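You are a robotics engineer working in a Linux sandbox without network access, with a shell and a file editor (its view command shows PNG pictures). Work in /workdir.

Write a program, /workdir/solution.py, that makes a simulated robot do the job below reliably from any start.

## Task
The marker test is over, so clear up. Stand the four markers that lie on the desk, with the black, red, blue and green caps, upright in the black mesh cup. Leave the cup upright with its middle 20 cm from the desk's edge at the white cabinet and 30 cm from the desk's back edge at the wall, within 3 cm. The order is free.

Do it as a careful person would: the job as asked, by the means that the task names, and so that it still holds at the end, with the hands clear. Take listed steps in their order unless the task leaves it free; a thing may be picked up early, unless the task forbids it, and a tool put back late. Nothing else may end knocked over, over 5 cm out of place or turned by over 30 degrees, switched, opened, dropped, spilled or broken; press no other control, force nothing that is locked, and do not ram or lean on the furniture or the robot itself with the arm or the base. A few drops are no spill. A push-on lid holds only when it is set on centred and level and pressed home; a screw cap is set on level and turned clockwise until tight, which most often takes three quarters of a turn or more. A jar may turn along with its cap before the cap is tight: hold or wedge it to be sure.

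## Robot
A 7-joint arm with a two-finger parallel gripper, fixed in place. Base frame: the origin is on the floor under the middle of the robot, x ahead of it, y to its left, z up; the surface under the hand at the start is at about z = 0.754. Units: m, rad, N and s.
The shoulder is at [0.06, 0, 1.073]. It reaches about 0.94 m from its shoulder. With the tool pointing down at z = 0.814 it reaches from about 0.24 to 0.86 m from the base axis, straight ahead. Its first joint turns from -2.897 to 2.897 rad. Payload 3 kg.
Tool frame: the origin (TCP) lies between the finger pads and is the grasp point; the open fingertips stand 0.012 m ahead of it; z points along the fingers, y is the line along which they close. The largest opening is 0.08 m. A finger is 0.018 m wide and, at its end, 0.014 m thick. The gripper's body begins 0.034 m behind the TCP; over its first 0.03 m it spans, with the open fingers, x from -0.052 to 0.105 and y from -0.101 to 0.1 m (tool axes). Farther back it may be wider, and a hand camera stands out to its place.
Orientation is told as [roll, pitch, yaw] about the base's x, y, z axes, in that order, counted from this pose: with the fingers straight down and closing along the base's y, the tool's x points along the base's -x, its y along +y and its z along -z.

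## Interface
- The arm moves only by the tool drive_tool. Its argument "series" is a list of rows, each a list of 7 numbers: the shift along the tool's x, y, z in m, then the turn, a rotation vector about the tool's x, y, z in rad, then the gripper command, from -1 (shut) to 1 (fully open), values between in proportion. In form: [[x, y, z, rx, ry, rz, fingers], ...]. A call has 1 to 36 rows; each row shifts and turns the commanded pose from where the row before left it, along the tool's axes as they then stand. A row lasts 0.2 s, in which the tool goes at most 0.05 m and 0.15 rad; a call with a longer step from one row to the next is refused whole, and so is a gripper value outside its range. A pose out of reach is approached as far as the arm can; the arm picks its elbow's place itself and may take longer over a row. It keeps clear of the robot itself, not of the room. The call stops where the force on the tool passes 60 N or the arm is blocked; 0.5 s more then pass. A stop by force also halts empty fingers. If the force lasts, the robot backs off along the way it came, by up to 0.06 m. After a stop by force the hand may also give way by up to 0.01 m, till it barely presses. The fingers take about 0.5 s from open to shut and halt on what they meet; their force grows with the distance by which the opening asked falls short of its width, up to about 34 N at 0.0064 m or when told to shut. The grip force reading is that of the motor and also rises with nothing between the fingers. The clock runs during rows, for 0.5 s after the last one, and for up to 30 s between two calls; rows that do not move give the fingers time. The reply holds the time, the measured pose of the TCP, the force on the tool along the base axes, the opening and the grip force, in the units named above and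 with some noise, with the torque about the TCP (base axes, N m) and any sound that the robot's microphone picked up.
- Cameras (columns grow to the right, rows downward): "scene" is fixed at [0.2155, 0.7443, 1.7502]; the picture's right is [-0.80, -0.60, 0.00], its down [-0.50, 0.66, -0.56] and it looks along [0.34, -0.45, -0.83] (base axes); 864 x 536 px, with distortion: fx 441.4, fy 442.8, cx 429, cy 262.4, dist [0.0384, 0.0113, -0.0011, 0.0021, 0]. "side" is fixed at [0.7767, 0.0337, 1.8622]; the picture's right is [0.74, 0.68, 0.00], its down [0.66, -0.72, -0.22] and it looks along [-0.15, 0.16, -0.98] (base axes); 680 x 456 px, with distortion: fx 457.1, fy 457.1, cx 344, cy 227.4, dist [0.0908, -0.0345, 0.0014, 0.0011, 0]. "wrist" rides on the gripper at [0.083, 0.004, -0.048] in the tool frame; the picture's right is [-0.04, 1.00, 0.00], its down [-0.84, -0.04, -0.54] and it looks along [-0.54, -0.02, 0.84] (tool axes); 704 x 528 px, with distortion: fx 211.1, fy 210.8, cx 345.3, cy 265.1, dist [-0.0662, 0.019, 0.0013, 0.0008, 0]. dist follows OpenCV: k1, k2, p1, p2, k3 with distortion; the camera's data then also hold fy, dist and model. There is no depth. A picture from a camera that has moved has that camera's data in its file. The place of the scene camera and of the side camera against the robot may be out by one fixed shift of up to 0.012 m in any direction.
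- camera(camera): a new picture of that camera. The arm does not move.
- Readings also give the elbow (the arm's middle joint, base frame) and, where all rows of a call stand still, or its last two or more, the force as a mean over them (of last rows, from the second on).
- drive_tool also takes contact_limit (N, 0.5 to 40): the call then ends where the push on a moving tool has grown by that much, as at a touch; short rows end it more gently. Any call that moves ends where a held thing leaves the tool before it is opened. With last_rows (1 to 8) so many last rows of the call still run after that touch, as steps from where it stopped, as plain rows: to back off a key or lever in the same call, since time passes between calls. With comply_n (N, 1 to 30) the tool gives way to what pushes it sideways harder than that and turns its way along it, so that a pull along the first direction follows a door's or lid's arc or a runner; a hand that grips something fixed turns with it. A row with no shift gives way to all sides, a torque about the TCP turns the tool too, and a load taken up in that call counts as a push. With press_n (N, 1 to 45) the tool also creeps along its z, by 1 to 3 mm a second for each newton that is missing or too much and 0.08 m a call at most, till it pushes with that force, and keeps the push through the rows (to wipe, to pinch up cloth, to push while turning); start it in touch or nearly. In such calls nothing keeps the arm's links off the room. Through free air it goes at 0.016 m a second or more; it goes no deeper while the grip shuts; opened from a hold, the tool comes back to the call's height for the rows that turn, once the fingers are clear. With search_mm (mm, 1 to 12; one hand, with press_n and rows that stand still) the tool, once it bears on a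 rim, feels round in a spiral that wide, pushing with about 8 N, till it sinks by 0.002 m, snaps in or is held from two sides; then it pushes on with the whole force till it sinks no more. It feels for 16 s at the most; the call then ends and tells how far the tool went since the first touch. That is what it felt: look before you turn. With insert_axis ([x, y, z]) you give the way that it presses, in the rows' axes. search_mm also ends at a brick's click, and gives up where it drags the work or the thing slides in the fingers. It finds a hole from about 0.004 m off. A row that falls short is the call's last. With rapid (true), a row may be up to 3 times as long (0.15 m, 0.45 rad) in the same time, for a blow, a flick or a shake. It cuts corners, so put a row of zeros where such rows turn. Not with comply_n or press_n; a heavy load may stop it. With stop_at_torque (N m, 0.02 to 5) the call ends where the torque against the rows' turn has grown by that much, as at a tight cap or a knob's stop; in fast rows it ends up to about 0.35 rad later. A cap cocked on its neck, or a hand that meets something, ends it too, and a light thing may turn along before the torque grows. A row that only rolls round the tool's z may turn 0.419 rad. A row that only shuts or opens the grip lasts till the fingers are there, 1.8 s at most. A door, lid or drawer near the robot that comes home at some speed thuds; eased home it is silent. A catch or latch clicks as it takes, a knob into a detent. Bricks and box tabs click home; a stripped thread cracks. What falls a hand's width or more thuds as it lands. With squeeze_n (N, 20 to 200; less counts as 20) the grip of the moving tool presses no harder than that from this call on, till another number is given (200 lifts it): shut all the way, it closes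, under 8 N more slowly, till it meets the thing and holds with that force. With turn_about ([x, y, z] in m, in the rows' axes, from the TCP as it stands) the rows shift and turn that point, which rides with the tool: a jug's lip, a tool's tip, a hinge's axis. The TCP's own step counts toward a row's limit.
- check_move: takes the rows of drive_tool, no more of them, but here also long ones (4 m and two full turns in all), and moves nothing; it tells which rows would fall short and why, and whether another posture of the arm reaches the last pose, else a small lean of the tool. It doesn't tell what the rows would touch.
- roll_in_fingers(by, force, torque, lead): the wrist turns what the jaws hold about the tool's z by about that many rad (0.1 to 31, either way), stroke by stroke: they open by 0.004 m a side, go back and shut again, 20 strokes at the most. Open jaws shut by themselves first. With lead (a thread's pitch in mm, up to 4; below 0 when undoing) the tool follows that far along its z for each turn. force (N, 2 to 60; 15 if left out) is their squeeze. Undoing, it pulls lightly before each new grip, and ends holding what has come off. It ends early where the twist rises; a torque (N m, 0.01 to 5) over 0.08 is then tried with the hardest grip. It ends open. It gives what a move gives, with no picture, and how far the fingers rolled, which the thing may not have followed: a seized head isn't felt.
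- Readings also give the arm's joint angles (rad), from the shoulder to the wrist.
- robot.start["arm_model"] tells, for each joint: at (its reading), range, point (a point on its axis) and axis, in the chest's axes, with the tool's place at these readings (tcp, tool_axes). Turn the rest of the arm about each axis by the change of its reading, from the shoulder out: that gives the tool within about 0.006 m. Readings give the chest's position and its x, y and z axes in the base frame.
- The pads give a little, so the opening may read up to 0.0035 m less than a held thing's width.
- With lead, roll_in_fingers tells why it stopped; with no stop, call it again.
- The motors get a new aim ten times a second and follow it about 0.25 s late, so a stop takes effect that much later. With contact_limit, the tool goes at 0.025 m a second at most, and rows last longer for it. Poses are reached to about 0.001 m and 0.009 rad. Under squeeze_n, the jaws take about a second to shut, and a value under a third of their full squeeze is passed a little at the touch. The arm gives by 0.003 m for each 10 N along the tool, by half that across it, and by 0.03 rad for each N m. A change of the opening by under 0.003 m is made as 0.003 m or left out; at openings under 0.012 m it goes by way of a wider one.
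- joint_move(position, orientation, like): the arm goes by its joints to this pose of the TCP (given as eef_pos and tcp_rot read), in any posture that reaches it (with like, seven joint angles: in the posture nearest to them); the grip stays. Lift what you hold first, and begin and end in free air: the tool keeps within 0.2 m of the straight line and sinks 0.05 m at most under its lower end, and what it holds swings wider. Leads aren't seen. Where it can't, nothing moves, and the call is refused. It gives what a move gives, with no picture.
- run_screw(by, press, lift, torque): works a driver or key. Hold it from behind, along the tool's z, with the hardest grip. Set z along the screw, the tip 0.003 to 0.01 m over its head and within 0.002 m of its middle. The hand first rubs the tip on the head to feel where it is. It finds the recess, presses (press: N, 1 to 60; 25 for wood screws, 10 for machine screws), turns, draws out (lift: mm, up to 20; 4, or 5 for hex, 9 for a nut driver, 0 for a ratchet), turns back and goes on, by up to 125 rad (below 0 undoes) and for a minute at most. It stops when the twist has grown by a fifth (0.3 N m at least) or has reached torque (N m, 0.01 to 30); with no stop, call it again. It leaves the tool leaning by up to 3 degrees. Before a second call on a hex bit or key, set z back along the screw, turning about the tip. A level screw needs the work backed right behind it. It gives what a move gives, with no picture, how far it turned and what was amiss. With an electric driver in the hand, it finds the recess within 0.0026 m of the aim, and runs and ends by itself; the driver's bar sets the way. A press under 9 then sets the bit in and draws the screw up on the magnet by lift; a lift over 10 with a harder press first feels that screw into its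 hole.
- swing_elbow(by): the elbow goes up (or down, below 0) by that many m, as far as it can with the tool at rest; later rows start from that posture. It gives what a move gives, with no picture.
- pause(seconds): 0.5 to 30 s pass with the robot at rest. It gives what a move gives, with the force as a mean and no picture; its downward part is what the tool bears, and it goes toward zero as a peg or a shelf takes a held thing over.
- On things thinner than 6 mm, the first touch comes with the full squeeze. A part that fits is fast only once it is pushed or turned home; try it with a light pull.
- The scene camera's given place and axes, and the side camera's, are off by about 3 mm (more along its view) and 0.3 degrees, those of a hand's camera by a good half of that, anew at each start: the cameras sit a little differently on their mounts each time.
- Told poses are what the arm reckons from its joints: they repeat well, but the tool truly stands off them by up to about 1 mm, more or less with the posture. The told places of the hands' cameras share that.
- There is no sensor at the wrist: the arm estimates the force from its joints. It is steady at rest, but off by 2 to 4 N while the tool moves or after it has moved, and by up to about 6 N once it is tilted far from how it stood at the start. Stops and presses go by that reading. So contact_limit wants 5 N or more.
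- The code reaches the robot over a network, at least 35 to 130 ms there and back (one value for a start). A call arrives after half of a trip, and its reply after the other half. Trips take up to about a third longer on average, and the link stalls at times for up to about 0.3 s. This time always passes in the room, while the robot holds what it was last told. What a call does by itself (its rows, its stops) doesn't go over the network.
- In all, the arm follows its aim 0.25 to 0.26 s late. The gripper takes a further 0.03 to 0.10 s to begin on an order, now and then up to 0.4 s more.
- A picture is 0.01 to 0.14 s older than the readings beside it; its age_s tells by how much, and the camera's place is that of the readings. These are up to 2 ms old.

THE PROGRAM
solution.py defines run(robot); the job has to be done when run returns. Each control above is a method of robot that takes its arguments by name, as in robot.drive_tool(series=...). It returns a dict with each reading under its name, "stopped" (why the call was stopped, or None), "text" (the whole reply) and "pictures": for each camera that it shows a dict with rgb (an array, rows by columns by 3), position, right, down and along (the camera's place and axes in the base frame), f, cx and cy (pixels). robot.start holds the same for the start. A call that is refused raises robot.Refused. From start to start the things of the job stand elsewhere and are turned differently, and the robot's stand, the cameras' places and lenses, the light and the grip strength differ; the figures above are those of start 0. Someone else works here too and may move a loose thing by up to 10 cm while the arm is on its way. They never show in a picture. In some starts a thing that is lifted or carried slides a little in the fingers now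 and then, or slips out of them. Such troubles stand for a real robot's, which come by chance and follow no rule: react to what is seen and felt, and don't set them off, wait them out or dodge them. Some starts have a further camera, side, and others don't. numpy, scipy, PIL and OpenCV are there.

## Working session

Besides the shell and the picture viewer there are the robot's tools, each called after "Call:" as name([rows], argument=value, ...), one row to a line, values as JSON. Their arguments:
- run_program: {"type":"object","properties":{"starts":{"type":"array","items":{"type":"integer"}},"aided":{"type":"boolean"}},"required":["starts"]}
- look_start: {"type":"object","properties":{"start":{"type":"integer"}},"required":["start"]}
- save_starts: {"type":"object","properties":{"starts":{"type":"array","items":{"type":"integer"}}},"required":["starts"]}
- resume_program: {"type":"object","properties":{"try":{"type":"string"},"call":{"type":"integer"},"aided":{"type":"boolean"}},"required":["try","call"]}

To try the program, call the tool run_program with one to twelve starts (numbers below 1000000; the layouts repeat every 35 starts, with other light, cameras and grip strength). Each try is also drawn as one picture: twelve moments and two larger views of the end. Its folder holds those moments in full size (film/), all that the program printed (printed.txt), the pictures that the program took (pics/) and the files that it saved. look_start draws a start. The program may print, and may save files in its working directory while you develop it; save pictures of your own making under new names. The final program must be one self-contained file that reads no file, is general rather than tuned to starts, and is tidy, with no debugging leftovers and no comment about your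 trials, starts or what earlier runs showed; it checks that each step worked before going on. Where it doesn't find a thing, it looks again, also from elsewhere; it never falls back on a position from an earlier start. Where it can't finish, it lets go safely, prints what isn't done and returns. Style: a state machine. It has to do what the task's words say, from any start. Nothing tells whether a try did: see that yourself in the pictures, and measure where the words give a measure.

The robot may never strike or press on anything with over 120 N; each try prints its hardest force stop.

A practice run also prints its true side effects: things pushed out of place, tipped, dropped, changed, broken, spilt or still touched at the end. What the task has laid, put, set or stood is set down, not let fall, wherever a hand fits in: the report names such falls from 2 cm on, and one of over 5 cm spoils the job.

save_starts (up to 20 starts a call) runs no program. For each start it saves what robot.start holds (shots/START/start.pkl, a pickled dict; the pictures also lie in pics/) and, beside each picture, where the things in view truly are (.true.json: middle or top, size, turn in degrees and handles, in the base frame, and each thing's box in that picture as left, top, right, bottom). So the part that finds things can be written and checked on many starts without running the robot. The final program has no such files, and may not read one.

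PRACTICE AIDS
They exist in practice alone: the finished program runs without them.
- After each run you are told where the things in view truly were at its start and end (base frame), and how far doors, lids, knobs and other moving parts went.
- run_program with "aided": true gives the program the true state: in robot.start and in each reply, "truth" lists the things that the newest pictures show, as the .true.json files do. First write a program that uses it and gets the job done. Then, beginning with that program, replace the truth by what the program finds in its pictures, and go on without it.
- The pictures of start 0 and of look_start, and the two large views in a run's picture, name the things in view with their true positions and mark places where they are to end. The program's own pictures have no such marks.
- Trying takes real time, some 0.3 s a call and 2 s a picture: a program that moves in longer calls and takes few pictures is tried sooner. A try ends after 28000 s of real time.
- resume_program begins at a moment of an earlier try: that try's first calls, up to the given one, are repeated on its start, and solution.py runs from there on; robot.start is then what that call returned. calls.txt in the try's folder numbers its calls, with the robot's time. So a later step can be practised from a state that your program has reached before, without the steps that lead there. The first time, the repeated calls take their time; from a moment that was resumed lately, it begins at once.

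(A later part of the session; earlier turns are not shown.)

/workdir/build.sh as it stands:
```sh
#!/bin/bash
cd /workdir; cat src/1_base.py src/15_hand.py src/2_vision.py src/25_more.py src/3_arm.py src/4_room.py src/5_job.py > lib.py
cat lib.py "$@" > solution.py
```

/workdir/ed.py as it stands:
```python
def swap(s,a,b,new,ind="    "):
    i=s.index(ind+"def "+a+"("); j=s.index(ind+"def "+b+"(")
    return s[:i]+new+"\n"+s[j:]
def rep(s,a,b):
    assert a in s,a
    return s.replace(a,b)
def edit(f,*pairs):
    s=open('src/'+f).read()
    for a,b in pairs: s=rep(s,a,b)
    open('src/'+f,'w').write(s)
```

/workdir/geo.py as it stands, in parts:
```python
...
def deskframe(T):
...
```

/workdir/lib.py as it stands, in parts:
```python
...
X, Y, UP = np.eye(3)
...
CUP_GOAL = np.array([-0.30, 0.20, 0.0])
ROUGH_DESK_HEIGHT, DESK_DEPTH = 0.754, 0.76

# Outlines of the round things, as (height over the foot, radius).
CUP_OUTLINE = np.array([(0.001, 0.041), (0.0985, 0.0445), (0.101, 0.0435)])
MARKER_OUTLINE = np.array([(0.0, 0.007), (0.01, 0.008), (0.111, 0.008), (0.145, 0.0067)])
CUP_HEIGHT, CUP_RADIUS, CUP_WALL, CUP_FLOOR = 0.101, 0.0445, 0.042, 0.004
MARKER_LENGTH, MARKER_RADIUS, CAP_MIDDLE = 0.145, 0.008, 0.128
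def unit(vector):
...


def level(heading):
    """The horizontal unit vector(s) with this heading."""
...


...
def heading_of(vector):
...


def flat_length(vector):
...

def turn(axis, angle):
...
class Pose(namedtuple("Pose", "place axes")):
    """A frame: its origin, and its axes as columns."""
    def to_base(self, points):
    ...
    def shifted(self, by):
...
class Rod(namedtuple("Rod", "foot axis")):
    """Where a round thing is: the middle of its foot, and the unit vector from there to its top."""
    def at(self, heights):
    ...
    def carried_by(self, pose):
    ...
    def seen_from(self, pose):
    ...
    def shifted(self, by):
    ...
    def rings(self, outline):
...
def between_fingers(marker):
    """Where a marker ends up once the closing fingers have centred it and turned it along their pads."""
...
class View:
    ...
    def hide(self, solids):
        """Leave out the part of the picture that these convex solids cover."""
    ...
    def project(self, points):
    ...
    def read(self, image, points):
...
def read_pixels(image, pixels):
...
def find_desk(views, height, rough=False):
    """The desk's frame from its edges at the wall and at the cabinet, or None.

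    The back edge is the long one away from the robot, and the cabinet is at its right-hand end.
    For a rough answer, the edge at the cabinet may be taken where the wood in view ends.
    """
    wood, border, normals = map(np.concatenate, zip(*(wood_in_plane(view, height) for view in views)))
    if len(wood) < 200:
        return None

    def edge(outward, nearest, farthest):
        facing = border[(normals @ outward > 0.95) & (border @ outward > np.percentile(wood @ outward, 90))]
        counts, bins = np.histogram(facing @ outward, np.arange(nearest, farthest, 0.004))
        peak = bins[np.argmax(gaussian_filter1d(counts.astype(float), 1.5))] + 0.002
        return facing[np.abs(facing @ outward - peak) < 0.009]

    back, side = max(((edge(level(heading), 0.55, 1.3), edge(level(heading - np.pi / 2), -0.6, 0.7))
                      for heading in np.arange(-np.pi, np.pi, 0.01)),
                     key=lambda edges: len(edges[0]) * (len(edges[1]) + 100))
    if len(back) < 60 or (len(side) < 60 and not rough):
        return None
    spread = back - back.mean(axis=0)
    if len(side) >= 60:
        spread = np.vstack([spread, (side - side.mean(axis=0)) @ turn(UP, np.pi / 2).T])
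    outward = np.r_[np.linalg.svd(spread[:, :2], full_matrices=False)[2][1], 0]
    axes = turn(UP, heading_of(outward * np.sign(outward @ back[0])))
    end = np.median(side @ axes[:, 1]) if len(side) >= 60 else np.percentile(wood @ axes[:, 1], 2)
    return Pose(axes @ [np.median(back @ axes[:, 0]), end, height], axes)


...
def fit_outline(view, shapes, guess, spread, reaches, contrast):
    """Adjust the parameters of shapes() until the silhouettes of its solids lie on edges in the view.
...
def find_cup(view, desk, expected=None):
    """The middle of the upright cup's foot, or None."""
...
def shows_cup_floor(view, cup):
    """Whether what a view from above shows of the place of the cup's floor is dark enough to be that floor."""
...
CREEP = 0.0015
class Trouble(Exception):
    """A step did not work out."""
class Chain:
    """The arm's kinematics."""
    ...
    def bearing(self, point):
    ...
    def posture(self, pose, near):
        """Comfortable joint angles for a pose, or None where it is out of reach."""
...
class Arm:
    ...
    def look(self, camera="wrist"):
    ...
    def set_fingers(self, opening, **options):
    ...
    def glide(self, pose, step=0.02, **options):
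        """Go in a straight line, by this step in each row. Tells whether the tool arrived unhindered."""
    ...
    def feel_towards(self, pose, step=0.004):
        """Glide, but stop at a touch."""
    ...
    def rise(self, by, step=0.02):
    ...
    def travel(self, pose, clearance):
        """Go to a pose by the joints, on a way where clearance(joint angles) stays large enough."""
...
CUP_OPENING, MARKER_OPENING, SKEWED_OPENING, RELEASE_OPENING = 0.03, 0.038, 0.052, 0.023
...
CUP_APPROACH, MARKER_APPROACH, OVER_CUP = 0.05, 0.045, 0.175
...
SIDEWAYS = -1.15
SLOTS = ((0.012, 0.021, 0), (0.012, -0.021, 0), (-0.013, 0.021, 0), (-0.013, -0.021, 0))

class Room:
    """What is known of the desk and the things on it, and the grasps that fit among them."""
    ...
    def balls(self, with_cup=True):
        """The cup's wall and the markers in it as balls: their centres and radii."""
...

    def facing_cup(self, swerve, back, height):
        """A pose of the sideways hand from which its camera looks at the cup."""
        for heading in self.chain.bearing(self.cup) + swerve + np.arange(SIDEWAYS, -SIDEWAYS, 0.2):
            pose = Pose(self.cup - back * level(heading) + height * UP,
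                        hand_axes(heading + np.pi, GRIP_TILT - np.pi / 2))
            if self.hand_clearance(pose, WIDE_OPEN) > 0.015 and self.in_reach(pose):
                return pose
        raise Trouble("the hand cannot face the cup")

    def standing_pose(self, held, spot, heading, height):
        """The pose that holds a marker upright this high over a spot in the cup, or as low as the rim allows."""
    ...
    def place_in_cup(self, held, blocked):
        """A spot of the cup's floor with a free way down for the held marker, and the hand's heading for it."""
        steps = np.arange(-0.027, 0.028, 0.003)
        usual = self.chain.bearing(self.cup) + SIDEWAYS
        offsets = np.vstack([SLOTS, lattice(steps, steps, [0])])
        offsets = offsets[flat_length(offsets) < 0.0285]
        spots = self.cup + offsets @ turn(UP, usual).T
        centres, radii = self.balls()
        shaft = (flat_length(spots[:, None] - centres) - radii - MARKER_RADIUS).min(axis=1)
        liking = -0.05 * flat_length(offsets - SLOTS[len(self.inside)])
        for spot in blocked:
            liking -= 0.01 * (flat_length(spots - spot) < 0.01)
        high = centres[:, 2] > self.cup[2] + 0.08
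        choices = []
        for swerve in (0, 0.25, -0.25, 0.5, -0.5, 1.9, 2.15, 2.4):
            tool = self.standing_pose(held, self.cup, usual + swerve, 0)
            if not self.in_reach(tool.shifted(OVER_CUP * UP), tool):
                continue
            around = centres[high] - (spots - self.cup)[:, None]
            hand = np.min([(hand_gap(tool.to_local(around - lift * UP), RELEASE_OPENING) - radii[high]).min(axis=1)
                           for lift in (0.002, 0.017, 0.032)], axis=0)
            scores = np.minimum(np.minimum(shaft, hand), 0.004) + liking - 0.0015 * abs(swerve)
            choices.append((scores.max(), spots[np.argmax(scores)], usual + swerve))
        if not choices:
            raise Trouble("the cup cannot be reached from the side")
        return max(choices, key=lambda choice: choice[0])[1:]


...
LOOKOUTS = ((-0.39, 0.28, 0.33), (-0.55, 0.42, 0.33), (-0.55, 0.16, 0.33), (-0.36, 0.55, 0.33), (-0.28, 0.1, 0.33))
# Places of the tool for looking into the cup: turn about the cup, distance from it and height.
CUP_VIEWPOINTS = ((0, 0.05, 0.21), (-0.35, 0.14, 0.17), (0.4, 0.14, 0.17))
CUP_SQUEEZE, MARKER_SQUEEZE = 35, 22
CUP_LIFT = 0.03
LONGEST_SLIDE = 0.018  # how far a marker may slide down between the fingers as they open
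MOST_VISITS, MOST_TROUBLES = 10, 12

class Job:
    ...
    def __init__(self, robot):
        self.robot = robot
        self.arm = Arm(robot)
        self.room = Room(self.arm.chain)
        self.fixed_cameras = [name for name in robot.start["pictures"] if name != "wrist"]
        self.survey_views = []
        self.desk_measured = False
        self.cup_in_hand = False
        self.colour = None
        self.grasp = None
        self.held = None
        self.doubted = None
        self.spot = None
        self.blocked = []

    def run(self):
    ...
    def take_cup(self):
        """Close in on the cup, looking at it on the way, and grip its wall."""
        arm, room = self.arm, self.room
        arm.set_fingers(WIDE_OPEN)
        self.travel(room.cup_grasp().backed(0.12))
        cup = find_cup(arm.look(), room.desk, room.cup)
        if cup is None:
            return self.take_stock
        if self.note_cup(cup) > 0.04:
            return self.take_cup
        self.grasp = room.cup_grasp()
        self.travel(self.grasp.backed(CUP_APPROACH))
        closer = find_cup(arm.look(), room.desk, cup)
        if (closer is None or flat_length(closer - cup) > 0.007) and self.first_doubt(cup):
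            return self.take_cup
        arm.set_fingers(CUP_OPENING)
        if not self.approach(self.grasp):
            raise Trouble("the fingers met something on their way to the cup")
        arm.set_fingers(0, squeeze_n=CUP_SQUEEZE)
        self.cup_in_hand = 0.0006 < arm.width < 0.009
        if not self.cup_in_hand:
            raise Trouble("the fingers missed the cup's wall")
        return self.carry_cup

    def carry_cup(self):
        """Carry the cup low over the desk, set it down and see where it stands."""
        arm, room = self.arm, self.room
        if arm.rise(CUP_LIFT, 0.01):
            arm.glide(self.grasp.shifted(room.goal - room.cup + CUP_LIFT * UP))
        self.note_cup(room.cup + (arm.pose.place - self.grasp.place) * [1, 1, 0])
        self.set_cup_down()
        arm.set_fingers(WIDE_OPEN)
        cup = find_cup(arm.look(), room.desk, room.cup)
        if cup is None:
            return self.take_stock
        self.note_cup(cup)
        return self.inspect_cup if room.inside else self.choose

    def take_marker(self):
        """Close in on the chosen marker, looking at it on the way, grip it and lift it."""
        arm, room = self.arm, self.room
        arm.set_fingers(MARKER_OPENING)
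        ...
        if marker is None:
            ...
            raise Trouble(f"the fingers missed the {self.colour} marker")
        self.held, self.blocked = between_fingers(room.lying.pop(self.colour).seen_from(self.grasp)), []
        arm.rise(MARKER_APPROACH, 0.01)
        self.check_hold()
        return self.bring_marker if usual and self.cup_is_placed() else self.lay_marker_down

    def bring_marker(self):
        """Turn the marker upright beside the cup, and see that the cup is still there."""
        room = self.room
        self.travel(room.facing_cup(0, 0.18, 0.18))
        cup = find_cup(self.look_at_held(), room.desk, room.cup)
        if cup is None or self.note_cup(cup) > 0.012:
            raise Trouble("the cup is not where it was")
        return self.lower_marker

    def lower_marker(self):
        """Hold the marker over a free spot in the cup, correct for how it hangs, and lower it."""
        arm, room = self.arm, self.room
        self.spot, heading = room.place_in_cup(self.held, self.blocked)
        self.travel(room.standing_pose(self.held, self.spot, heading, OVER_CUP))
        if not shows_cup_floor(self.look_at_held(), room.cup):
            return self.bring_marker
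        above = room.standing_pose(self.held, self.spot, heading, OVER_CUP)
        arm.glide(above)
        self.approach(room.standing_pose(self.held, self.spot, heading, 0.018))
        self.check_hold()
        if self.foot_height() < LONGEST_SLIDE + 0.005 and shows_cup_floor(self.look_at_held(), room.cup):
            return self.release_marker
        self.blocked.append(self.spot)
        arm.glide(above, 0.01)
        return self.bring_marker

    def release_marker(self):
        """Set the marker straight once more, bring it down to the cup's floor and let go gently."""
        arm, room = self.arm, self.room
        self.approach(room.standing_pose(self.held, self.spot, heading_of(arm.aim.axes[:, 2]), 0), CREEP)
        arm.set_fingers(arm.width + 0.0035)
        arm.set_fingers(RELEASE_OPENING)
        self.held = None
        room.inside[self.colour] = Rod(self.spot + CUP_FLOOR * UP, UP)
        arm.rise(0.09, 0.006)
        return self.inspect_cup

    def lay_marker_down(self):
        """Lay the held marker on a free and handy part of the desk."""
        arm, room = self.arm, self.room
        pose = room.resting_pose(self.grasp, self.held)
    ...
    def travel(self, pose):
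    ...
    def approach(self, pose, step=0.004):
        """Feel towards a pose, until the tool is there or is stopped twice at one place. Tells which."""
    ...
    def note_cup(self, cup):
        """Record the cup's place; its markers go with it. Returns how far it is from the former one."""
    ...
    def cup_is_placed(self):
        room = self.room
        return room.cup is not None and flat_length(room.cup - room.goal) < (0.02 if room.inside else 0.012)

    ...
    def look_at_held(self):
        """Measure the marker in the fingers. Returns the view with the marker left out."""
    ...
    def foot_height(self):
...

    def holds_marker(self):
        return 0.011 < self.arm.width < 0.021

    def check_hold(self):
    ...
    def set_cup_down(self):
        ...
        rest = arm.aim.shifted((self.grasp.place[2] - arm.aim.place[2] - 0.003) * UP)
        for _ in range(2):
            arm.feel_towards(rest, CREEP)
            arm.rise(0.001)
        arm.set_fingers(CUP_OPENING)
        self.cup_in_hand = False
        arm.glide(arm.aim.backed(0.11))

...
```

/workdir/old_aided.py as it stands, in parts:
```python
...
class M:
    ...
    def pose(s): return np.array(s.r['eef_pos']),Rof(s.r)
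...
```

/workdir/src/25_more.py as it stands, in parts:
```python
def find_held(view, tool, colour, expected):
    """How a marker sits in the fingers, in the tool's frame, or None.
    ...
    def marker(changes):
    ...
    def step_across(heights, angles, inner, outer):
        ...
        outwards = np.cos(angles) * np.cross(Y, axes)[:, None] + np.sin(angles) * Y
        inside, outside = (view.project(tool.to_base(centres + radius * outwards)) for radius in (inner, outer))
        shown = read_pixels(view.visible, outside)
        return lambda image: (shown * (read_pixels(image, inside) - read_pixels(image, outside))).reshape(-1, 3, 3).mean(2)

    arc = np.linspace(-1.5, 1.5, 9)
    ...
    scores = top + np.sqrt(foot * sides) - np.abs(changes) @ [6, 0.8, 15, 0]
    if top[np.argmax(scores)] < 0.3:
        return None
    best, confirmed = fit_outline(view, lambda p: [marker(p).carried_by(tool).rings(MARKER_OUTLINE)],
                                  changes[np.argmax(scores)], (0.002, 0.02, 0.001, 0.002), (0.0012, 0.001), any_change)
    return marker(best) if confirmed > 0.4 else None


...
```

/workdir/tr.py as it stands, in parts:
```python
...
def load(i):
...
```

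```bash
cd /workdir && grep "mesh" runs/013_start60/log.txt | head -4 | cut -c1-120; python - <<'E'
from ed import *
edit('1_base.py',('ROUGH_DESK_HEIGHT, DESK_DEPTH = 0.754, 0.76\n','ROUGH_DESK_HEIGHT, DESK_DEPTH = 0.754, 0.76\nEDGE_BAND = 0.005  # seen at a slant, the wood\'s colour ends this much short of the back edge\n'))
edit('2_vision.py',('np.median(back @ axes[:, 0]), end, height]','np.median(back @ axes[:, 0]) + EDGE_BAND, end, height]'))
edit('25_more.py',
('''        shown = read_pixels(view.visible, outside)
        return lambda image: (shown * (read_pixels(image, inside) - read_pixels(image, outside))).reshape(-1, 3, 3).mean(2)
''','''        shown = read_pixels(view.visible, outside)
        return lambda image: np.mean(shown * (read_pixels(image, inside) - read_pixels(image, outside)), axis=2)
'''),
('''        inside, outside = (view.project(tool.to_base(centres + radius * outwards)) for radius in (inner, outer))
''','''        inside, outside = (view.project(tool.to_base(centres + radius * outwards)).reshape(-1, 3, 3, 2)
                           for radius in (inner, outer))
'''),
('''    if top[np.argmax(scores)] < 0.3:
        return None
    best, confirmed = fit_outline(view, lambda p: [marker(p).carried_by(tool).rings(MARKER_OUTLINE)],
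                                  changes[np.argmax(scores)], (0.002, 0.02, 0.001, 0.002), (0.0012, 0.001), any_change)
''','''    likeliest = np.argmax(scores)
    if top[likeliest] < 0.3:
        return None
    best, confirmed = fit_outline(view, lambda p: [marker(p).carried_by(tool).rings(MARKER_OUTLINE)],
                                  changes[likeliest], (0.002, 0.02, 0.001, 0.002), (0.0012, 0.001), any_change)
'''))
s=open('src/15_hand.py').read()
s+='''

def after_slip(held, seen):
    """A held marker, turned about the grip as it was seen, and slid down if that is plain to see."""
    grip, seen_grip = (-marker.foot @ marker.axis for marker in (held, seen))
    return Rod(held.at(grip) - (seen_grip if seen_grip > grip + 0.006 else grip) * seen.axis, seen.axis)
'''
open('src/15_hand.py','w').write(s)
edit('4_room.py',
('SLOTS = ((0.012, 0.021, 0), (0.012, -0.021, 0), (-0.013, 0.021, 0), (-0.013, -0.021, 0))','SLOTS = ((0.013, 0.021, 0), (0.013, -0.021, 0), (-0.017, 0.02, 0), (-0.017, -0.02, 0))'),
('''    def facing_cup(self, swerve, back, height):''','''    def facing_cup(self, swerve, back, left, height):'''),
('''            pose = Pose(self.cup - back * level(heading) + height * UP,''','''            pose = Pose(self.cup + turn(UP, heading) @ [-back, left, height],'''),
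('''        centres, radii = self.balls()
        shaft = (flat_length(spots[:, None] - centres) - radii - MARKER_RADIUS).min(axis=1)
''','''        centres, _ = self.balls(with_cup=False)
        shaft = flat_length(spots[:, None] - centres).min(axis=1, initial=1) - 2 * MARKER_RADIUS - 0.005
'''),
('''        high = centres[:, 2] > self.cup[2] + 0.08
''','''        centres, radii = self.balls()
        high = centres[:, 2] > self.cup[2] + 0.08
'''))
edit('5_job.py',
('''turn about the cup, distance from it and height.
CUP_VIEWPOINTS = ((0, 0.05, 0.21), (-0.35, 0.14, 0.17), (0.4, 0.14, 0.17))
''','''turn about the cup, and way back, to the left and up from it.
CUP_VIEWPOINTS = ((0, 0.05, 0, 0.21), (-0.35, 0.14, 0, 0.17), (0.4, 0.14, 0, 0.17))
BESIDE_CUP = (0, 0.16, 0.075, 0.18)  # from here, a held marker shows against the bare desk
'''),
('CUP_LIFT = 0.03\n','CUP_LIFT = 0.034\n'),
('''        self.held = None
        self.doubted = None
''','''        self.held = None
        self.seen = None
        self.attempts = 0
        self.doubted = None
'''),
('''        self.cup_in_hand = 0.0006 < arm.width < 0.009
''','''        self.cup_in_hand = self.holds_cup()
'''),
('''            arm.glide(self.grasp.shifted(room.goal - room.cup + CUP_LIFT * UP))
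''','''            arm.glide(self.grasp.shifted(room.goal - room.cup + CUP_LIFT * UP), 0.012)
'''),
('''        self.held, self.blocked = between_fingers(room.lying.pop(self.colour).seen_from(self.grasp)), []
''','''        self.held = between_fingers(room.lying.pop(self.colour).seen_from(self.grasp))
        self.attempts, self.blocked = 0, []
'''),
('(0.02 if room.inside else 0.012)','(0.022 if room.inside else 0.012)'),
('''    def holds_marker(self):''','''    def holds_cup(self):
        return 0.0006 < self.arm.width < 0.009

    def holds_marker(self):'''),
('''        for _ in range(2):
            arm.feel_towards(rest, CREEP)
            arm.rise(0.001)
''','''        for _ in range(2):
            if self.holds_cup():
                arm.feel_towards(rest, CREEP)
                arm.rise(0.001)
'''))
s=open('src/5_job.py').read()
s=swap(s,'bring_marker','lay_marker_down','''    def bring_marker(self):
        """Turn the marker upright beside the cup, see how it sits in the fingers and that the cup is still there."""
        room = self.room
        self.attempts += 1
        self.travel(room.facing_cup(*BESIDE_CUP))
        view, self.seen = self.look_at_held(self.held)
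        self.held = after_slip(self.held, self.seen)
        cup = find_cup(view, room.desk, room.cup)
        if cup is None or flat_length(cup - room.cup) > 0.015:
            raise Trouble("the cup is not where it was")
        if not room.inside or flat_length(cup - room.cup) > 0.006:
            self.note_cup(cup)
        return self.lower_marker

    def lower_marker(self):
        """Hold the marker over a free spot in the cup and lower it, unless it slips or meets something."""
        arm, room = self.arm, self.room
        self.spot, heading = room.place_in_cup(self.held, self.blocked)
        above = room.standing_pose(self.held, self.spot, heading, OVER_CUP)
        self.travel(above)
        if not self.hangs_over_cup():
            return self.bring_marker
        self.approach(room.standing_pose(self.held, self.spot, heading, NEAR_FLOOR))
        self.check_hold()
        if self.foot_height() > NEAR_FLOOR + 0.005:
            self.blocked.append(self.spot)
        elif self.hangs_over_cup():
            return self.release_marker
        arm.glide(above, 0.01)
        return self.bring_marker

    def release_marker(self):
        """Bring the marker as far down as the cup's rim allows, and ease the fingers open."""
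        arm, room = self.arm, self.room
        self.approach(room.standing_pose(self.held, self.spot, heading_of(arm.aim.axes[:, 2]), 0), CREEP)
        arm.set_fingers(arm.width + 0.0035)
        arm.set_fingers(RELEASE_OPENING)
        self.held = None
        room.inside[self.colour] = Rod(self.spot + CUP_FLOOR * UP, UP)
        arm.rise(0.09, 0.006)
        return self.inspect_cup
''')
s=swap(s,'look_at_held','foot_height','''    def look_at_held(self, expected):
        """The hand camera's view with the held marker left out, and how that marker is seen in the fingers."""
        self.check_hold()
        view = self.arm.look()
        seen = find_held(view, self.arm.pose, self.colour, expected) or expected
        view.hide([seen.carried_by(self.arm.pose).rings(MARKER_OUTLINE)])
        return view, seen

    def hangs_over_cup(self):
        """Whether the cup is below the marker, and the marker's cap shows where it did when it was measured."""
        view, seen = self.look_at_held(self.seen)
        tips = [marker.at(MARKER_LENGTH) - MARKER_RADIUS * np.cross(Y, marker.axis) for marker in (self.seen, seen)]
        before, now = unit(self.arm.pose.to_base(tips) - view.eye)
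        return np.linalg.norm(now - before) < 0.045 * self.attempts and shows_cup_floor(view, self.room.cup)
''')
s=rep(s,'LONGEST_SLIDE = 0.018  # how far a marker may slide down between the fingers as they open\n','NEAR_FLOOR = 0.018  # the height of a marker\'s foot from which on it is lowered slowly\n')
open('src/5_job.py','w').write(s)
E
./build.sh src/dev.py; awk 'length>119' lib.py; cat > t6.py <<'E'
from lib import *
from tr import load; import geo
for i in range(35):
    s,T=load(i); o,R=geo.deskframe(T); D=Pose(o+R@[.29,-.42,0],R); C=Chain(s); room=Room(C); room.desk=D; room.cup=room.goal+0.008*R[:,0]
    p=room.facing_cup(*BESIDE_CUP); print(i,round(heading_of(p.axes[:,2])-C.bearing(room.cup),2),C.posture(p,C.rest)[3].round(2),end='; ')
E
python t6.py
```

```text
  1 PIC scene [('mesh ', [0.873, -0.031, 0.804], 0), ('black', [0.505, 0.329, 0.761], 90), ('red-c', [0.612, 0.399, 0.76
  19 PIC wrist [('mesh ', [0.817, -0.048, 0.804], 0)]
  21 PIC wrist [('mesh ', [0.802, -0.052, 0.804], 0)]
  38 PIC wrist [('mesh ', [0.685, 0.042, 0.804], 0)]
0 -1.15 1.43; 1 -1.15 1.65; 2 -1.15 1.56; 3 -1.15 1.46; 4 -1.15 1.49; 5 -1.15 1.5; 6 -1.15 1.59; 7 -1.15 1.71; 8 -1.15 1.47; 9 -1.15 1.47; 10 -1.15 1.48; 11 -1.15 1.68; 12 -1.15 1.49; 13 -1.15 1.74; 14 -1.15 1.59; 15 -1.15 1.44; 16 -1.15 1.39; 17 -1.15 1.61; 18 -1.15 1.31; 19 -1.15 1.38; 20 -1.15 1.54; 21 -1.15 1.69; 22 -1.15 1.61; 23 -1.15 1.53; 24 -1.15 1.67; 25 -1.15 1.65; 26 -1.15 1.57; 27 -1.15 1.58; 28 -1.15 1.48; 29 -1.15 1.52; 30 -1.15 1.73; 31 -1.15 1.36; 32 -1.15 1.25; 33 -1.15 1.54; 34 -1.15 1.66; 
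```

```bash
cd /workdir && cat build.sh && wc -l src/*.py && cat src/1_base.py src/15_hand.py src/2_vision.py
```

```text
#!/bin/bash
cd /workdir; cat src/1_base.py src/15_hand.py src/2_vision.py src/25_more.py src/3_arm.py src/4_room.py src/5_job.py > lib.py
cat lib.py "$@" > solution.py
   56 src/15_hand.py
  124 src/1_base.py
   69 src/25_more.py
  278 src/2_vision.py
  150 src/3_arm.py
  163 src/4_room.py
  401 src/5_job.py
   51 src/dev.py
   10 src/hook_cup.py
   18 src/hook_drop.py
    9 src/hook_topple.py
 1329 total
"""Clear up after the marker test: set the mesh cup in its place and stand four markers in it.

The cup is carried by its wall. Each marker is taken just below its cap, turned upright, measured
in the fingers and stood on a free spot of the cup's floor. Job, at the end, is the state machine.
Lengths are in m and angles in rad; places are in the base frame unless something else is said.
"""
from collections import Counter, namedtuple
from functools import lru_cache
from itertools import product

import cv2
import numpy as np
from scipy.ndimage import gaussian_filter1d, map_coordinates
from scipy.optimize import least_squares
from scipy.spatial import ConvexHull
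from scipy.spatial.transform import Rotation

X, Y, UP = np.eye(3)

# The task. The desk's frame has its origin at the corner between the wall and the cabinet,
# x towards the wall and y away from the cabinet.
COLOURS = ("black", "red", "blue", "green")
CUP_GOAL = np.array([-0.30, 0.20, 0.0])
ROUGH_DESK_HEIGHT, DESK_DEPTH = 0.754, 0.76
EDGE_BAND = 0.005  # seen at a slant, the wood's colour ends this much short of the back edge

# Outlines of the round things, as (height over the foot, radius).
CUP_OUTLINE = np.array([(0.001, 0.041), (0.0985, 0.0445), (0.101, 0.0435)])
MARKER_OUTLINE = np.array([(0.0, 0.007), (0.01, 0.008), (0.111, 0.008), (0.145, 0.0067)])
CUP_HEIGHT, CUP_RADIUS, CUP_WALL, CUP_FLOOR = 0.101, 0.0445, 0.042, 0.004
MARKER_LENGTH, MARKER_RADIUS, CAP_MIDDLE = 0.145, 0.008, 0.128


def unit(vector):
    return vector / (np.linalg.norm(vector, axis=-1, keepdims=True) + 1e-12)


def level(heading):
    """The horizontal unit vector(s) with this heading."""
    return np.stack([np.cos(heading), np.sin(heading), np.zeros_like(heading)], axis=-1)


def circle(count):
    return level(np.linspace(0, 2 * np.pi, count, endpoint=False))


def heading_of(vector):
    return np.arctan2(vector[1], vector[0])


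def flat_length(vector):
    return np.hypot(vector[..., 0], vector[..., 1])


def turn(axis, angle):
    x, y, z = axis
    cross = np.array([[0, -z, y], [z, 0, -x], [-y, x, 0]])
    return np.eye(3) + np.sin(angle) * cross + (1 - np.cos(angle)) * cross @ cross


def turn_onto(source, target):
    """The smallest rotation that takes one unit vector onto another."""
    normal = np.cross(source, target)
    return turn(unit(normal), np.arctan2(np.linalg.norm(normal), source @ target))


def rotation_vector(matrix):
    return Rotation.from_matrix(matrix).as_rotvec()


def ramp(value, zero, one):
    return np.clip((value - zero) / (one - zero), 0, 1)


def lattice(*ranges):
    return np.stack(np.meshgrid(*ranges, indexing="ij"), axis=-1).reshape(-1, len(ranges))


class Pose(namedtuple("Pose", "place axes")):
    """A frame: its origin, and its axes as columns."""

    def to_base(self, points):
        return np.asarray(points) @ self.axes.T + self.place

    def to_local(self, points):
        return (np.asarray(points) - self.place) @ self.axes

    def shifted(self, by):
        return Pose(self.place + by, self.axes)

    def backed(self, by):
        return self.shifted(-by * self.axes[:, 2])


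class Rod(namedtuple("Rod", "foot axis")):
    """Where a round thing is: the middle of its foot, and the unit vector from there to its top."""

    def at(self, heights):
        return self.foot + np.multiply.outer(heights, self.axis)

    def carried_by(self, pose):
        return Rod(pose.to_base(self.foot), pose.axes @ self.axis)

    def seen_from(self, pose):
        return Rod(pose.to_local(self.foot), self.axis @ pose.axes)

    def shifted(self, by):
        return Rod(self.foot + by, self.axis)

    def distance_to(self, other):
        ends = np.array([0, MARKER_LENGTH])
        return np.linalg.norm(self.at(ends) - other.at(ends), axis=1).max()

    def rings(self, outline):
        ring = circle(40) @ turn_onto(UP, self.axis).T
        return np.concatenate([self.at(height) + radius * ring for height, radius in outline])

    def gap(self, points):
        """The distance of points from the surface of a marker that is here."""
        offset = points - self.foot
        along = offset @ self.axis
        side = np.linalg.norm(offset - along[..., None] * self.axis, axis=-1) - MARKER_RADIUS
        end = np.maximum(-along, along - MARKER_LENGTH)
        return np.where((side > 0) & (end > 0), np.hypot(side, end), np.maximum(side, end))


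# ---------------------------------------------------------------------------------------------
# The shape of the hand, in the tool's frame
# ---------------------------------------------------------------------------------------------

def frustum(*faces):
    """The corners of a solid with these rectangular cross-sections: (z, x range, y range)."""
    return np.array([(x, y, z) for z, xs, ys in faces for x, y in product(xs, ys)])


FINGERTIP, WIDE_OPEN = 0.012, 0.08
DOWNWARD = np.diag([-1.0, 1.0, -1.0])
PALM = frustum((-0.034, (-0.02, 0.02), (-0.1, 0.1)), (-0.115, (-0.033, 0.033), (-0.103, 0.103)))
CONNECTOR = frustum((-0.046, (-0.052, -0.02), (-0.017, 0.017)), (-0.088, (-0.052, -0.02), (-0.017, 0.017)))
CAMERA = frustum((-0.036, (0.075, 0.11), (-0.025, 0.025)), (-0.09, (0.03, 0.125), (-0.025, 0.025)))


def finger_solids(opening):
    inner, xs = opening / 2, (-0.0092, 0.0092)
    tip = (inner, inner + 0.014)
    solids = [frustum((FINGERTIP, xs, tip), (-0.006, xs, tip)),
              frustum((-0.006, xs, (inner + 0.004, inner + 0.016)),
                      (-0.034, (-0.011, 0.011), (inner + 0.006, inner + 0.029)))]
    return solids + [solid * [1, -1, 1] for solid in solids]


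def hand_solids(opening):
    return finger_solids(opening) + [PALM, CONNECTOR, CAMERA]


@lru_cache
def hand_faces(opening):
    return [np.unique(ConvexHull(solid).equations.round(6), axis=0) for solid in hand_solids(opening)]


def hand_gap(points, opening):
    """How far points lie outside the hand, at the least."""
    return np.min([(points @ faces[:, :3].T + faces[:, 3]).max(axis=-1) for faces in hand_faces(opening)], axis=0)


def hand_axes(heading, tilt):
    """The tool's axes with the fingers tilted from straight down towards a heading, the camera behind them."""
    return turn(UP, heading) @ turn(Y, -tilt) @ DOWNWARD


def between_fingers(marker):
    """Where a marker ends up once the closing fingers have centred it and turned it along their pads."""
    grip, axis = -marker.foot @ marker.axis, unit(marker.axis * [1, 0, 1])
    return Rod(marker.at(grip) * [1, 0, 1] - grip * axis, axis)


def after_slip(held, seen):
    """A held marker, turned about the grip as it was seen, and slid down if that is plain to see."""
    grip, seen_grip = (-marker.foot @ marker.axis for marker in (held, seen))
    return Rod(held.at(grip) - (seen_grip if seen_grip > grip + 0.006 else grip) * seen.axis, seen.axis)


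# ---------------------------------------------------------------------------------------------
# Seeing
# ---------------------------------------------------------------------------------------------

class View:
    """An undistorted picture with its camera, and its colours measured against the desk's wood."""

    def __init__(self, picture, hidden_by=()):
        self.eye = np.asarray(picture["position"], float)
        self.axes = np.array([picture["right"], picture["down"], picture["along"]], float).T
        self.focal = np.array([picture["f"], picture.get("fy", picture["f"])], float)
        self.centre = np.array([picture["cx"], picture["cy"]], float)
        rgb = np.asarray(picture["rgb"], np.float32)
        matrix = np.vstack([np.c_[np.diag(self.focal), self.centre], UP])
        maps = cv2.initUndistortRectifyMap(matrix, np.asarray(picture.get("dist", np.zeros(5)), float),
                                           None, matrix, rgb.shape[1::-1], cv2.CV_32FC1)
        self.visible = cv2.remap(np.ones(rgb.shape[:2], np.float32), *maps, cv2.INTER_NEAREST)
        self.hide(hidden_by)
        rgb = cv2.remap(rgb, *maps, cv2.INTER_LINEAR, borderMode=cv2.BORDER_REPLICATE)
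        self.classify(cv2.GaussianBlur(rgb, (0, 0), 0.7) + 3)

    def hide(self, solids):
        """Leave out the part of the picture that these convex solids cover."""
        for corners in solids:
            pixels = self.project(corners)
            pixels = pixels[np.abs(pixels).max(axis=1) < 2e4]
            if len(pixels) > 2:
                cv2.fillConvexPoly(self.visible, cv2.convexHull(pixels.astype(np.int32)), 0)
        self.visible = cv2.erode(self.visible, np.ones((5, 5)), borderValue=0)

    def classify(self, rgb):
        red, green, blue = cv2.split(rgb)
        logs = np.log(np.stack([red / green, (red + green) / (2 * blue), (red + green + blue) / 3]))
        plain = logs[:, (np.abs(logs[0]) < 0.3) & (logs[2] > np.median(logs[2]) - 0.5) & (self.visible > 0)]
        wood = plain[:, plain[1] > np.percentile(plain[1], 95) - 0.18]
        reference = [np.median(wood[0]), np.median(wood[1]), np.percentile(wood[2], 70)]
        self.redness, self.yellowness, self.light = logs - np.float32(reference)[:, None, None]
        self.closed_light = cv2.morphologyEx(self.light, cv2.MORPH_OPEN, np.ones((5, 5)))  # fills the mesh's holes
        self.caps = {"red": ramp(self.redness, 0.25, 0.6),
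                     "green": ramp(self.redness, -0.25, -0.55) * ramp(self.yellowness, -0.9, -0.65),
                     "blue": ramp(self.yellowness, -0.65, -0.95)}
        colourless = 1 - np.max(list(self.caps.values()), axis=0)
        woody = ramp(self.yellowness, -0.27, -0.1)
        self.caps["black"] = ramp(self.light + 0.6 * woody, -0.6, -1.1) * colourless
        self.wood = woody * colourless * ramp(self.light, -1.7, -1.2)
        self.white = (1 - woody) * colourless * ramp(self.light, -1.3, -0.6)

    def project(self, points):
        local = (points - self.eye) @ self.axes
        depth = local[..., 2:]
        return np.where(depth > 0.002, local[..., :2] / np.maximum(depth, 0.002) * self.focal + self.centre, -1e5)

    def faces(self, point):
        return unit(point - self.eye) @ self.axes[:, 2] > 0.6

    def cast(self, pixels, height):
        """Where the rays through these pixels meet a level plane."""
        rays = np.c_[(pixels - self.centre) / self.focal, np.ones(len(pixels))] @ self.axes.T
        return self.eye + rays * ((height - self.eye[2]) / np.minimum(rays[:, 2:], -1e-3))

    def read(self, image, points):
        return read_pixels(image, self.project(points))


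def read_pixels(image, pixels):
    return map_coordinates(image, [pixels[..., 1], pixels[..., 0]], order=1, cval=0.0)


def wood_in_plane(view, height, cell=0.004):
    """The wood that a view shows in a level plane: points on it, its border and the border's normals."""
    steps = np.arange(-1.3, 1.3, cell)
    grid = lattice(steps, steps, [height]).reshape(len(steps), len(steps), 3)
    pixels = view.project(grid)
    wood = (read_pixels(view.wood * view.visible, pixels) > 0.5).astype(np.uint8)
    _, patches = cv2.connectedComponents(cv2.morphologyEx(wood, cv2.MORPH_OPEN, np.ones((5, 5))))
    steep = unit(view.eye - grid)[..., 2] > 0.45
    largest = 1 + np.argmax(np.bincount(patches[steep], minlength=2)[1:])
    wood = cv2.GaussianBlur((patches == largest).astype(np.float32), (0, 0), 2)
    seen = cv2.erode(read_pixels(view.visible, pixels), np.ones((9, 9)), borderValue=0) > 0.99
    border = seen & steep & (np.abs(wood - 0.5) < 0.12)
    normals = -np.stack([*np.gradient(wood), np.zeros_like(wood)], axis=-1)
    return grid[steep & (wood > 0.5)][::17], grid[border], unit(normals[border])


def find_desk(views, height, rough=False):
    """The desk's frame from its edges at the wall and at the cabinet, or None.

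    The back edge is the long one away from the robot, and the cabinet is at its right-hand end.
    For a rough answer, the edge at the cabinet may be taken where the wood in view ends.
    """
    wood, border, normals = map(np.concatenate, zip(*(wood_in_plane(view, height) for view in views)))
    if len(wood) < 200:
        return None

    def edge(outward, nearest, farthest):
        facing = border[(normals @ outward > 0.95) & (border @ outward > np.percentile(wood @ outward, 90))]
        counts, bins = np.histogram(facing @ outward, np.arange(nearest, farthest, 0.004))
        peak = bins[np.argmax(gaussian_filter1d(counts.astype(float), 1.5))] + 0.002
        return facing[np.abs(facing @ outward - peak) < 0.009]

    back, side = max(((edge(level(heading), 0.55, 1.3), edge(level(heading - np.pi / 2), -0.6, 0.7))
                      for heading in np.arange(-np.pi, np.pi, 0.01)),
                     key=lambda edges: len(edges[0]) * (len(edges[1]) + 100))
    if len(back) < 60 or (len(side) < 60 and not rough):
        return None
    spread = back - back.mean(axis=0)
    if len(side) >= 60:
        spread = np.vstack([spread, (side - side.mean(axis=0)) @ turn(UP, np.pi / 2).T])
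    outward = np.r_[np.linalg.svd(spread[:, :2], full_matrices=False)[2][1], 0]
    axes = turn(UP, heading_of(outward * np.sign(outward @ back[0])))
    end = np.median(side @ axes[:, 1]) if len(side) >= 60 else np.percentile(wood @ axes[:, 1], 2)
    return Pose(axes @ [np.median(back @ axes[:, 0]) + EDGE_BAND, end, height], axes)


def silhouette(view, points):
    """The convex outline of these points in a view: corners, sides and outward normals."""
    pixels = view.project(points)
    corners = pixels[cv2.convexHull(pixels.astype(np.float32), returnPoints=False)[:, 0]]
    sides = np.roll(corners, -1, axis=0) - corners
    return corners, sides, unit(sides[:, ::-1] * [1, -1])


def across_outline(view, points, offsets, count):
    """Pixels at these offsets (px, outwards) from evenly spaced places around a silhouette."""
    corners, sides, normals = silhouette(view, points)
    lengths = np.linalg.norm(sides, axis=1) + 1e-9
    ends = np.cumsum(lengths)
    way = np.linspace(0, ends[-1], count, endpoint=False)
    side = np.searchsorted(ends, way, side="right")
    places = corners[side] + sides[side] * (1 - (ends[side] - way) / lengths[side])[:, None]
    return places[:, None] + normals[side][:, None] * offsets[:, None]


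def edges_near(view, points, reach, contrast):
    """The clearest edge within reach (px) of each of a row of places around a silhouette.

    Returns the edges that were found and the number of places that the view shows.
    """
    offsets = np.arange(-reach - 2, reach + 2.1, 0.25)
    probes = across_outline(view, points, offsets, 120)
    shown = read_pixels(view.visible, probes) > 0.99

    def step(image):
        return gaussian_filter1d(read_pixels(image, probes), 3, axis=1, order=1, mode="nearest") * 12

    strength = contrast(view, step) * shown
    best = np.argmax(strength * np.exp(-0.5 * (offsets / reach) ** 2), axis=1)
    rows = np.arange(len(best))
    counted = shown[:, len(offsets) // 2]
    return probes[rows, best][counted & (strength[rows, best] > 0.1)], counted.sum()


def darker_inside(view, step):
    return step(np.exp(0.5 * view.closed_light))


def other_colour(view, step):
    return np.linalg.norm([step(view.redness), step(view.yellowness), 0.15 * step(view.light)], axis=0)


def any_change(view, step):
    return np.linalg.norm([step(view.redness), step(view.yellowness), 0.6 * step(view.light)], axis=0)


def fit_outline(view, shapes, guess, spread, reaches, contrast):
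    """Adjust the parameters of shapes() until the silhouettes of its solids lie on edges in the view.

    spread tells how far each parameter may be off, reaches (m) how far to look in each round.
    Returns the parameters and the share of the shown outlines that an edge confirms.
    """
    guess, spread = np.asarray(guess, float), np.asarray(spread, float)
    change = np.zeros(len(guess))
    scale = view.focal[0] / np.linalg.norm(shapes(guess)[0].mean(axis=0) - view.eye)

    def misses(change, found):
        for points, (edges, _) in zip(shapes(guess + change * spread), found):
            corners, _, normals = silhouette(view, points)
            yield (edges @ normals.T - np.sum(corners * normals, axis=1)).max(axis=1)

    for reach in reaches:
        found = [edges_near(view, points, max(2.0, reach * scale), contrast)
                 for points in shapes(guess + change * spread)]
        change = least_squares(lambda c: np.concatenate([*misses(c, found), c]), change, loss="cauchy",
                               f_scale=max(1.0, reach * scale / 3), max_nfev=25).x
    confirmed = np.sum(np.abs(np.concatenate([*misses(change, found)])) < max(1.5, 0.7 * reaches[-1] * scale))
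    return guess + change * spread, confirmed / max(50, sum(shown for _, shown in found))


def spots_under(view, mask, desk, height, spacing):
    """Evenly thinned places in the work area, at a height over the desk, that the mask covers."""
    spots = view.cast(np.c_[columns, rows], desk.place[2] + height)
    x, y, _ = desk.to_local(spots).T
    spots = spots[(x > -DESK_DEPTH) & (x < 0) & (y > 0) & (flat_length(spots) < 1.1)]
    return spots[np.unique(np.round(spots / spacing), axis=0, return_index=True)[1]]


def find_cup(view, desk, expected=None):
    """The middle of the upright cup's foot, or None."""
    spots = spots_under(view, view.light * view.visible < -1.2, desk, 0, 0.006)
    body = spots[:, None] + np.vstack([radius * circle(12) + height * UP for radius, height in
                                       ((0.012, 0), (0.03, 0), (0.036, 0.05), (0.04, 0.097))])
    away = np.arctan2(*(spots - view.eye)[:, 1::-1].T)[:, None]
    around = np.concatenate([spots[:, None] + 0.06 * level(away + angles) + height * UP for height, angles in
                             ((0.04, [-1.6, 1.6]), (0.07, [-1.6, 1.6]), (0.11, np.linspace(-1.6, 1.6, 6)))], axis=1)
    dark = cv2.GaussianBlur(ramp(view.closed_light, -0.5, -1.5), (0, 0), 1) * view.visible

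    def darkness(points, fewest):
        return view.read(dark, points).sum(axis=1) / np.maximum(view.read(view.visible, points).sum(axis=1), fewest)

    scores = darkness(body, 36) - darkness(around, 3)
    guesses = [] if expected is None else [expected]
    while len(guesses) < 3 and scores.max(initial=0) > 0.3:
        guesses.append(spots[np.argmax(scores)])
        scores[flat_length(spots - guesses[-1]) < 0.015] = 0
    rings = Rod(desk.place[2] * UP, UP).rings(CUP_OUTLINE)
    fits = [fit_outline(view, lambda p: [rings + np.r_[p, 0]], guess[:2], (0.01, 0.01),
                        (0.012, 0.006, 0.003, 0.003), darker_inside) for guess in guesses if view.faces(guess)]
    place, confirmed = max(fits, key=lambda fit: fit[1], default=(None, 0))
    return np.r_[place, desk.place[2]] if confirmed > 0.6 else None


def shows_cup_floor(view, cup):
    """Whether what a view from above shows of the place of the cup's floor is dark enough to be that floor."""
    floor = cup + np.vstack([radius * circle(24) for radius in np.arange(0.005, 0.036, 0.005)])
    dark = ramp(view.light, -1.0, -1.5) * view.visible
    return view.read(dark, floor).sum() >= 0.3 * view.read(view.visible, floor).sum()


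def lying_marker(desk, x, y, heading):
    """A marker that lies on the desk with the middle of its cap at x, y."""
    axis = level(heading)
    return Rod(np.array([x, y, desk.place[2] + MARKER_RADIUS]) - CAP_MIDDLE * axis, axis)


def find_marker(view, desk, colour):
    """The marker with this cap as it lies on the desk, or None."""
    cap = view.caps[colour] * view.visible
    spots = spots_under(view, cap > 0.4, desk, MARKER_RADIUS, 0.003)
    spots = spots[view.read(cap, spots[:, None] + 0.028 * circle(12)).mean(axis=1) < 0.45]
    if len(spots) == 0:
        return None
    spots = spots[::len(spots) // 600 + 1]
    headings = np.arange(-np.pi, np.pi, 0.05)

    def strip(image, alongs, aside):
        offsets = level(headings)[:, None] * alongs[:, None] + aside * level(headings + np.pi / 2)[:, None]
        return view.read(image, spots[:, None, None] + offsets).mean(axis=2)

    def ridge(image, alongs):
        middle = strip(image, alongs, 0)
        return middle, middle - np.maximum(strip(image, alongs, 0.019), strip(image, alongs, -0.019))

    _, cap_ridge = ridge(cap, np.linspace(-0.013, 0.013, 5))
    barrel, barrel_ridge = ridge(view.white * view.visible, np.linspace(-0.122, -0.022, 11))
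    scores = np.minimum(cap_ridge, 1.5 * barrel) + 0.7 * barrel_ridge - 0.3 * strip(cap, np.array([0.027, -0.024]), 0)
    spot, heading = np.unravel_index(np.argmax(scores), scores.shape)
    if scores[spot, heading] < 0.4:
        return None
    best, confirmed = fit_outline(view, lambda p: [lying_marker(desk, *p).rings(MARKER_OUTLINE)],
                                  (*spots[spot, :2], headings[heading]), (0.005, 0.005, 0.05),
                                  (0.006, 0.003, 0.002), other_colour)
    marker = lying_marker(desk, *best)
    return marker if confirmed > 0.5 and shows_marker(view, marker, colour) else None


def shows_marker(view, marker, colour):
    """Whether a view shows all of a lying marker here: its cap, its white barrel and wood beside them."""
    def share(image, start, end, aside=0.0):
        across = np.outer(aside + np.array([-0.005, 0, 0.005]), np.cross(UP, marker.axis))
        points = marker.at(np.linspace(start, end, 20))[:, None] + across
        return view.read(image * view.visible, points).max(axis=1).mean()

    return (unit(view.eye - marker.at(MARKER_LENGTH / 2))[2] > 0.33
            and share(view.caps[colour], 0.116, 0.14) > 0.7 and share(view.white, 0.006, 0.105) > 0.8
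            and sum(share(view.wood, 0, MARKER_LENGTH, aside) for aside in (-0.02, 0.02)) > 1.1)
```

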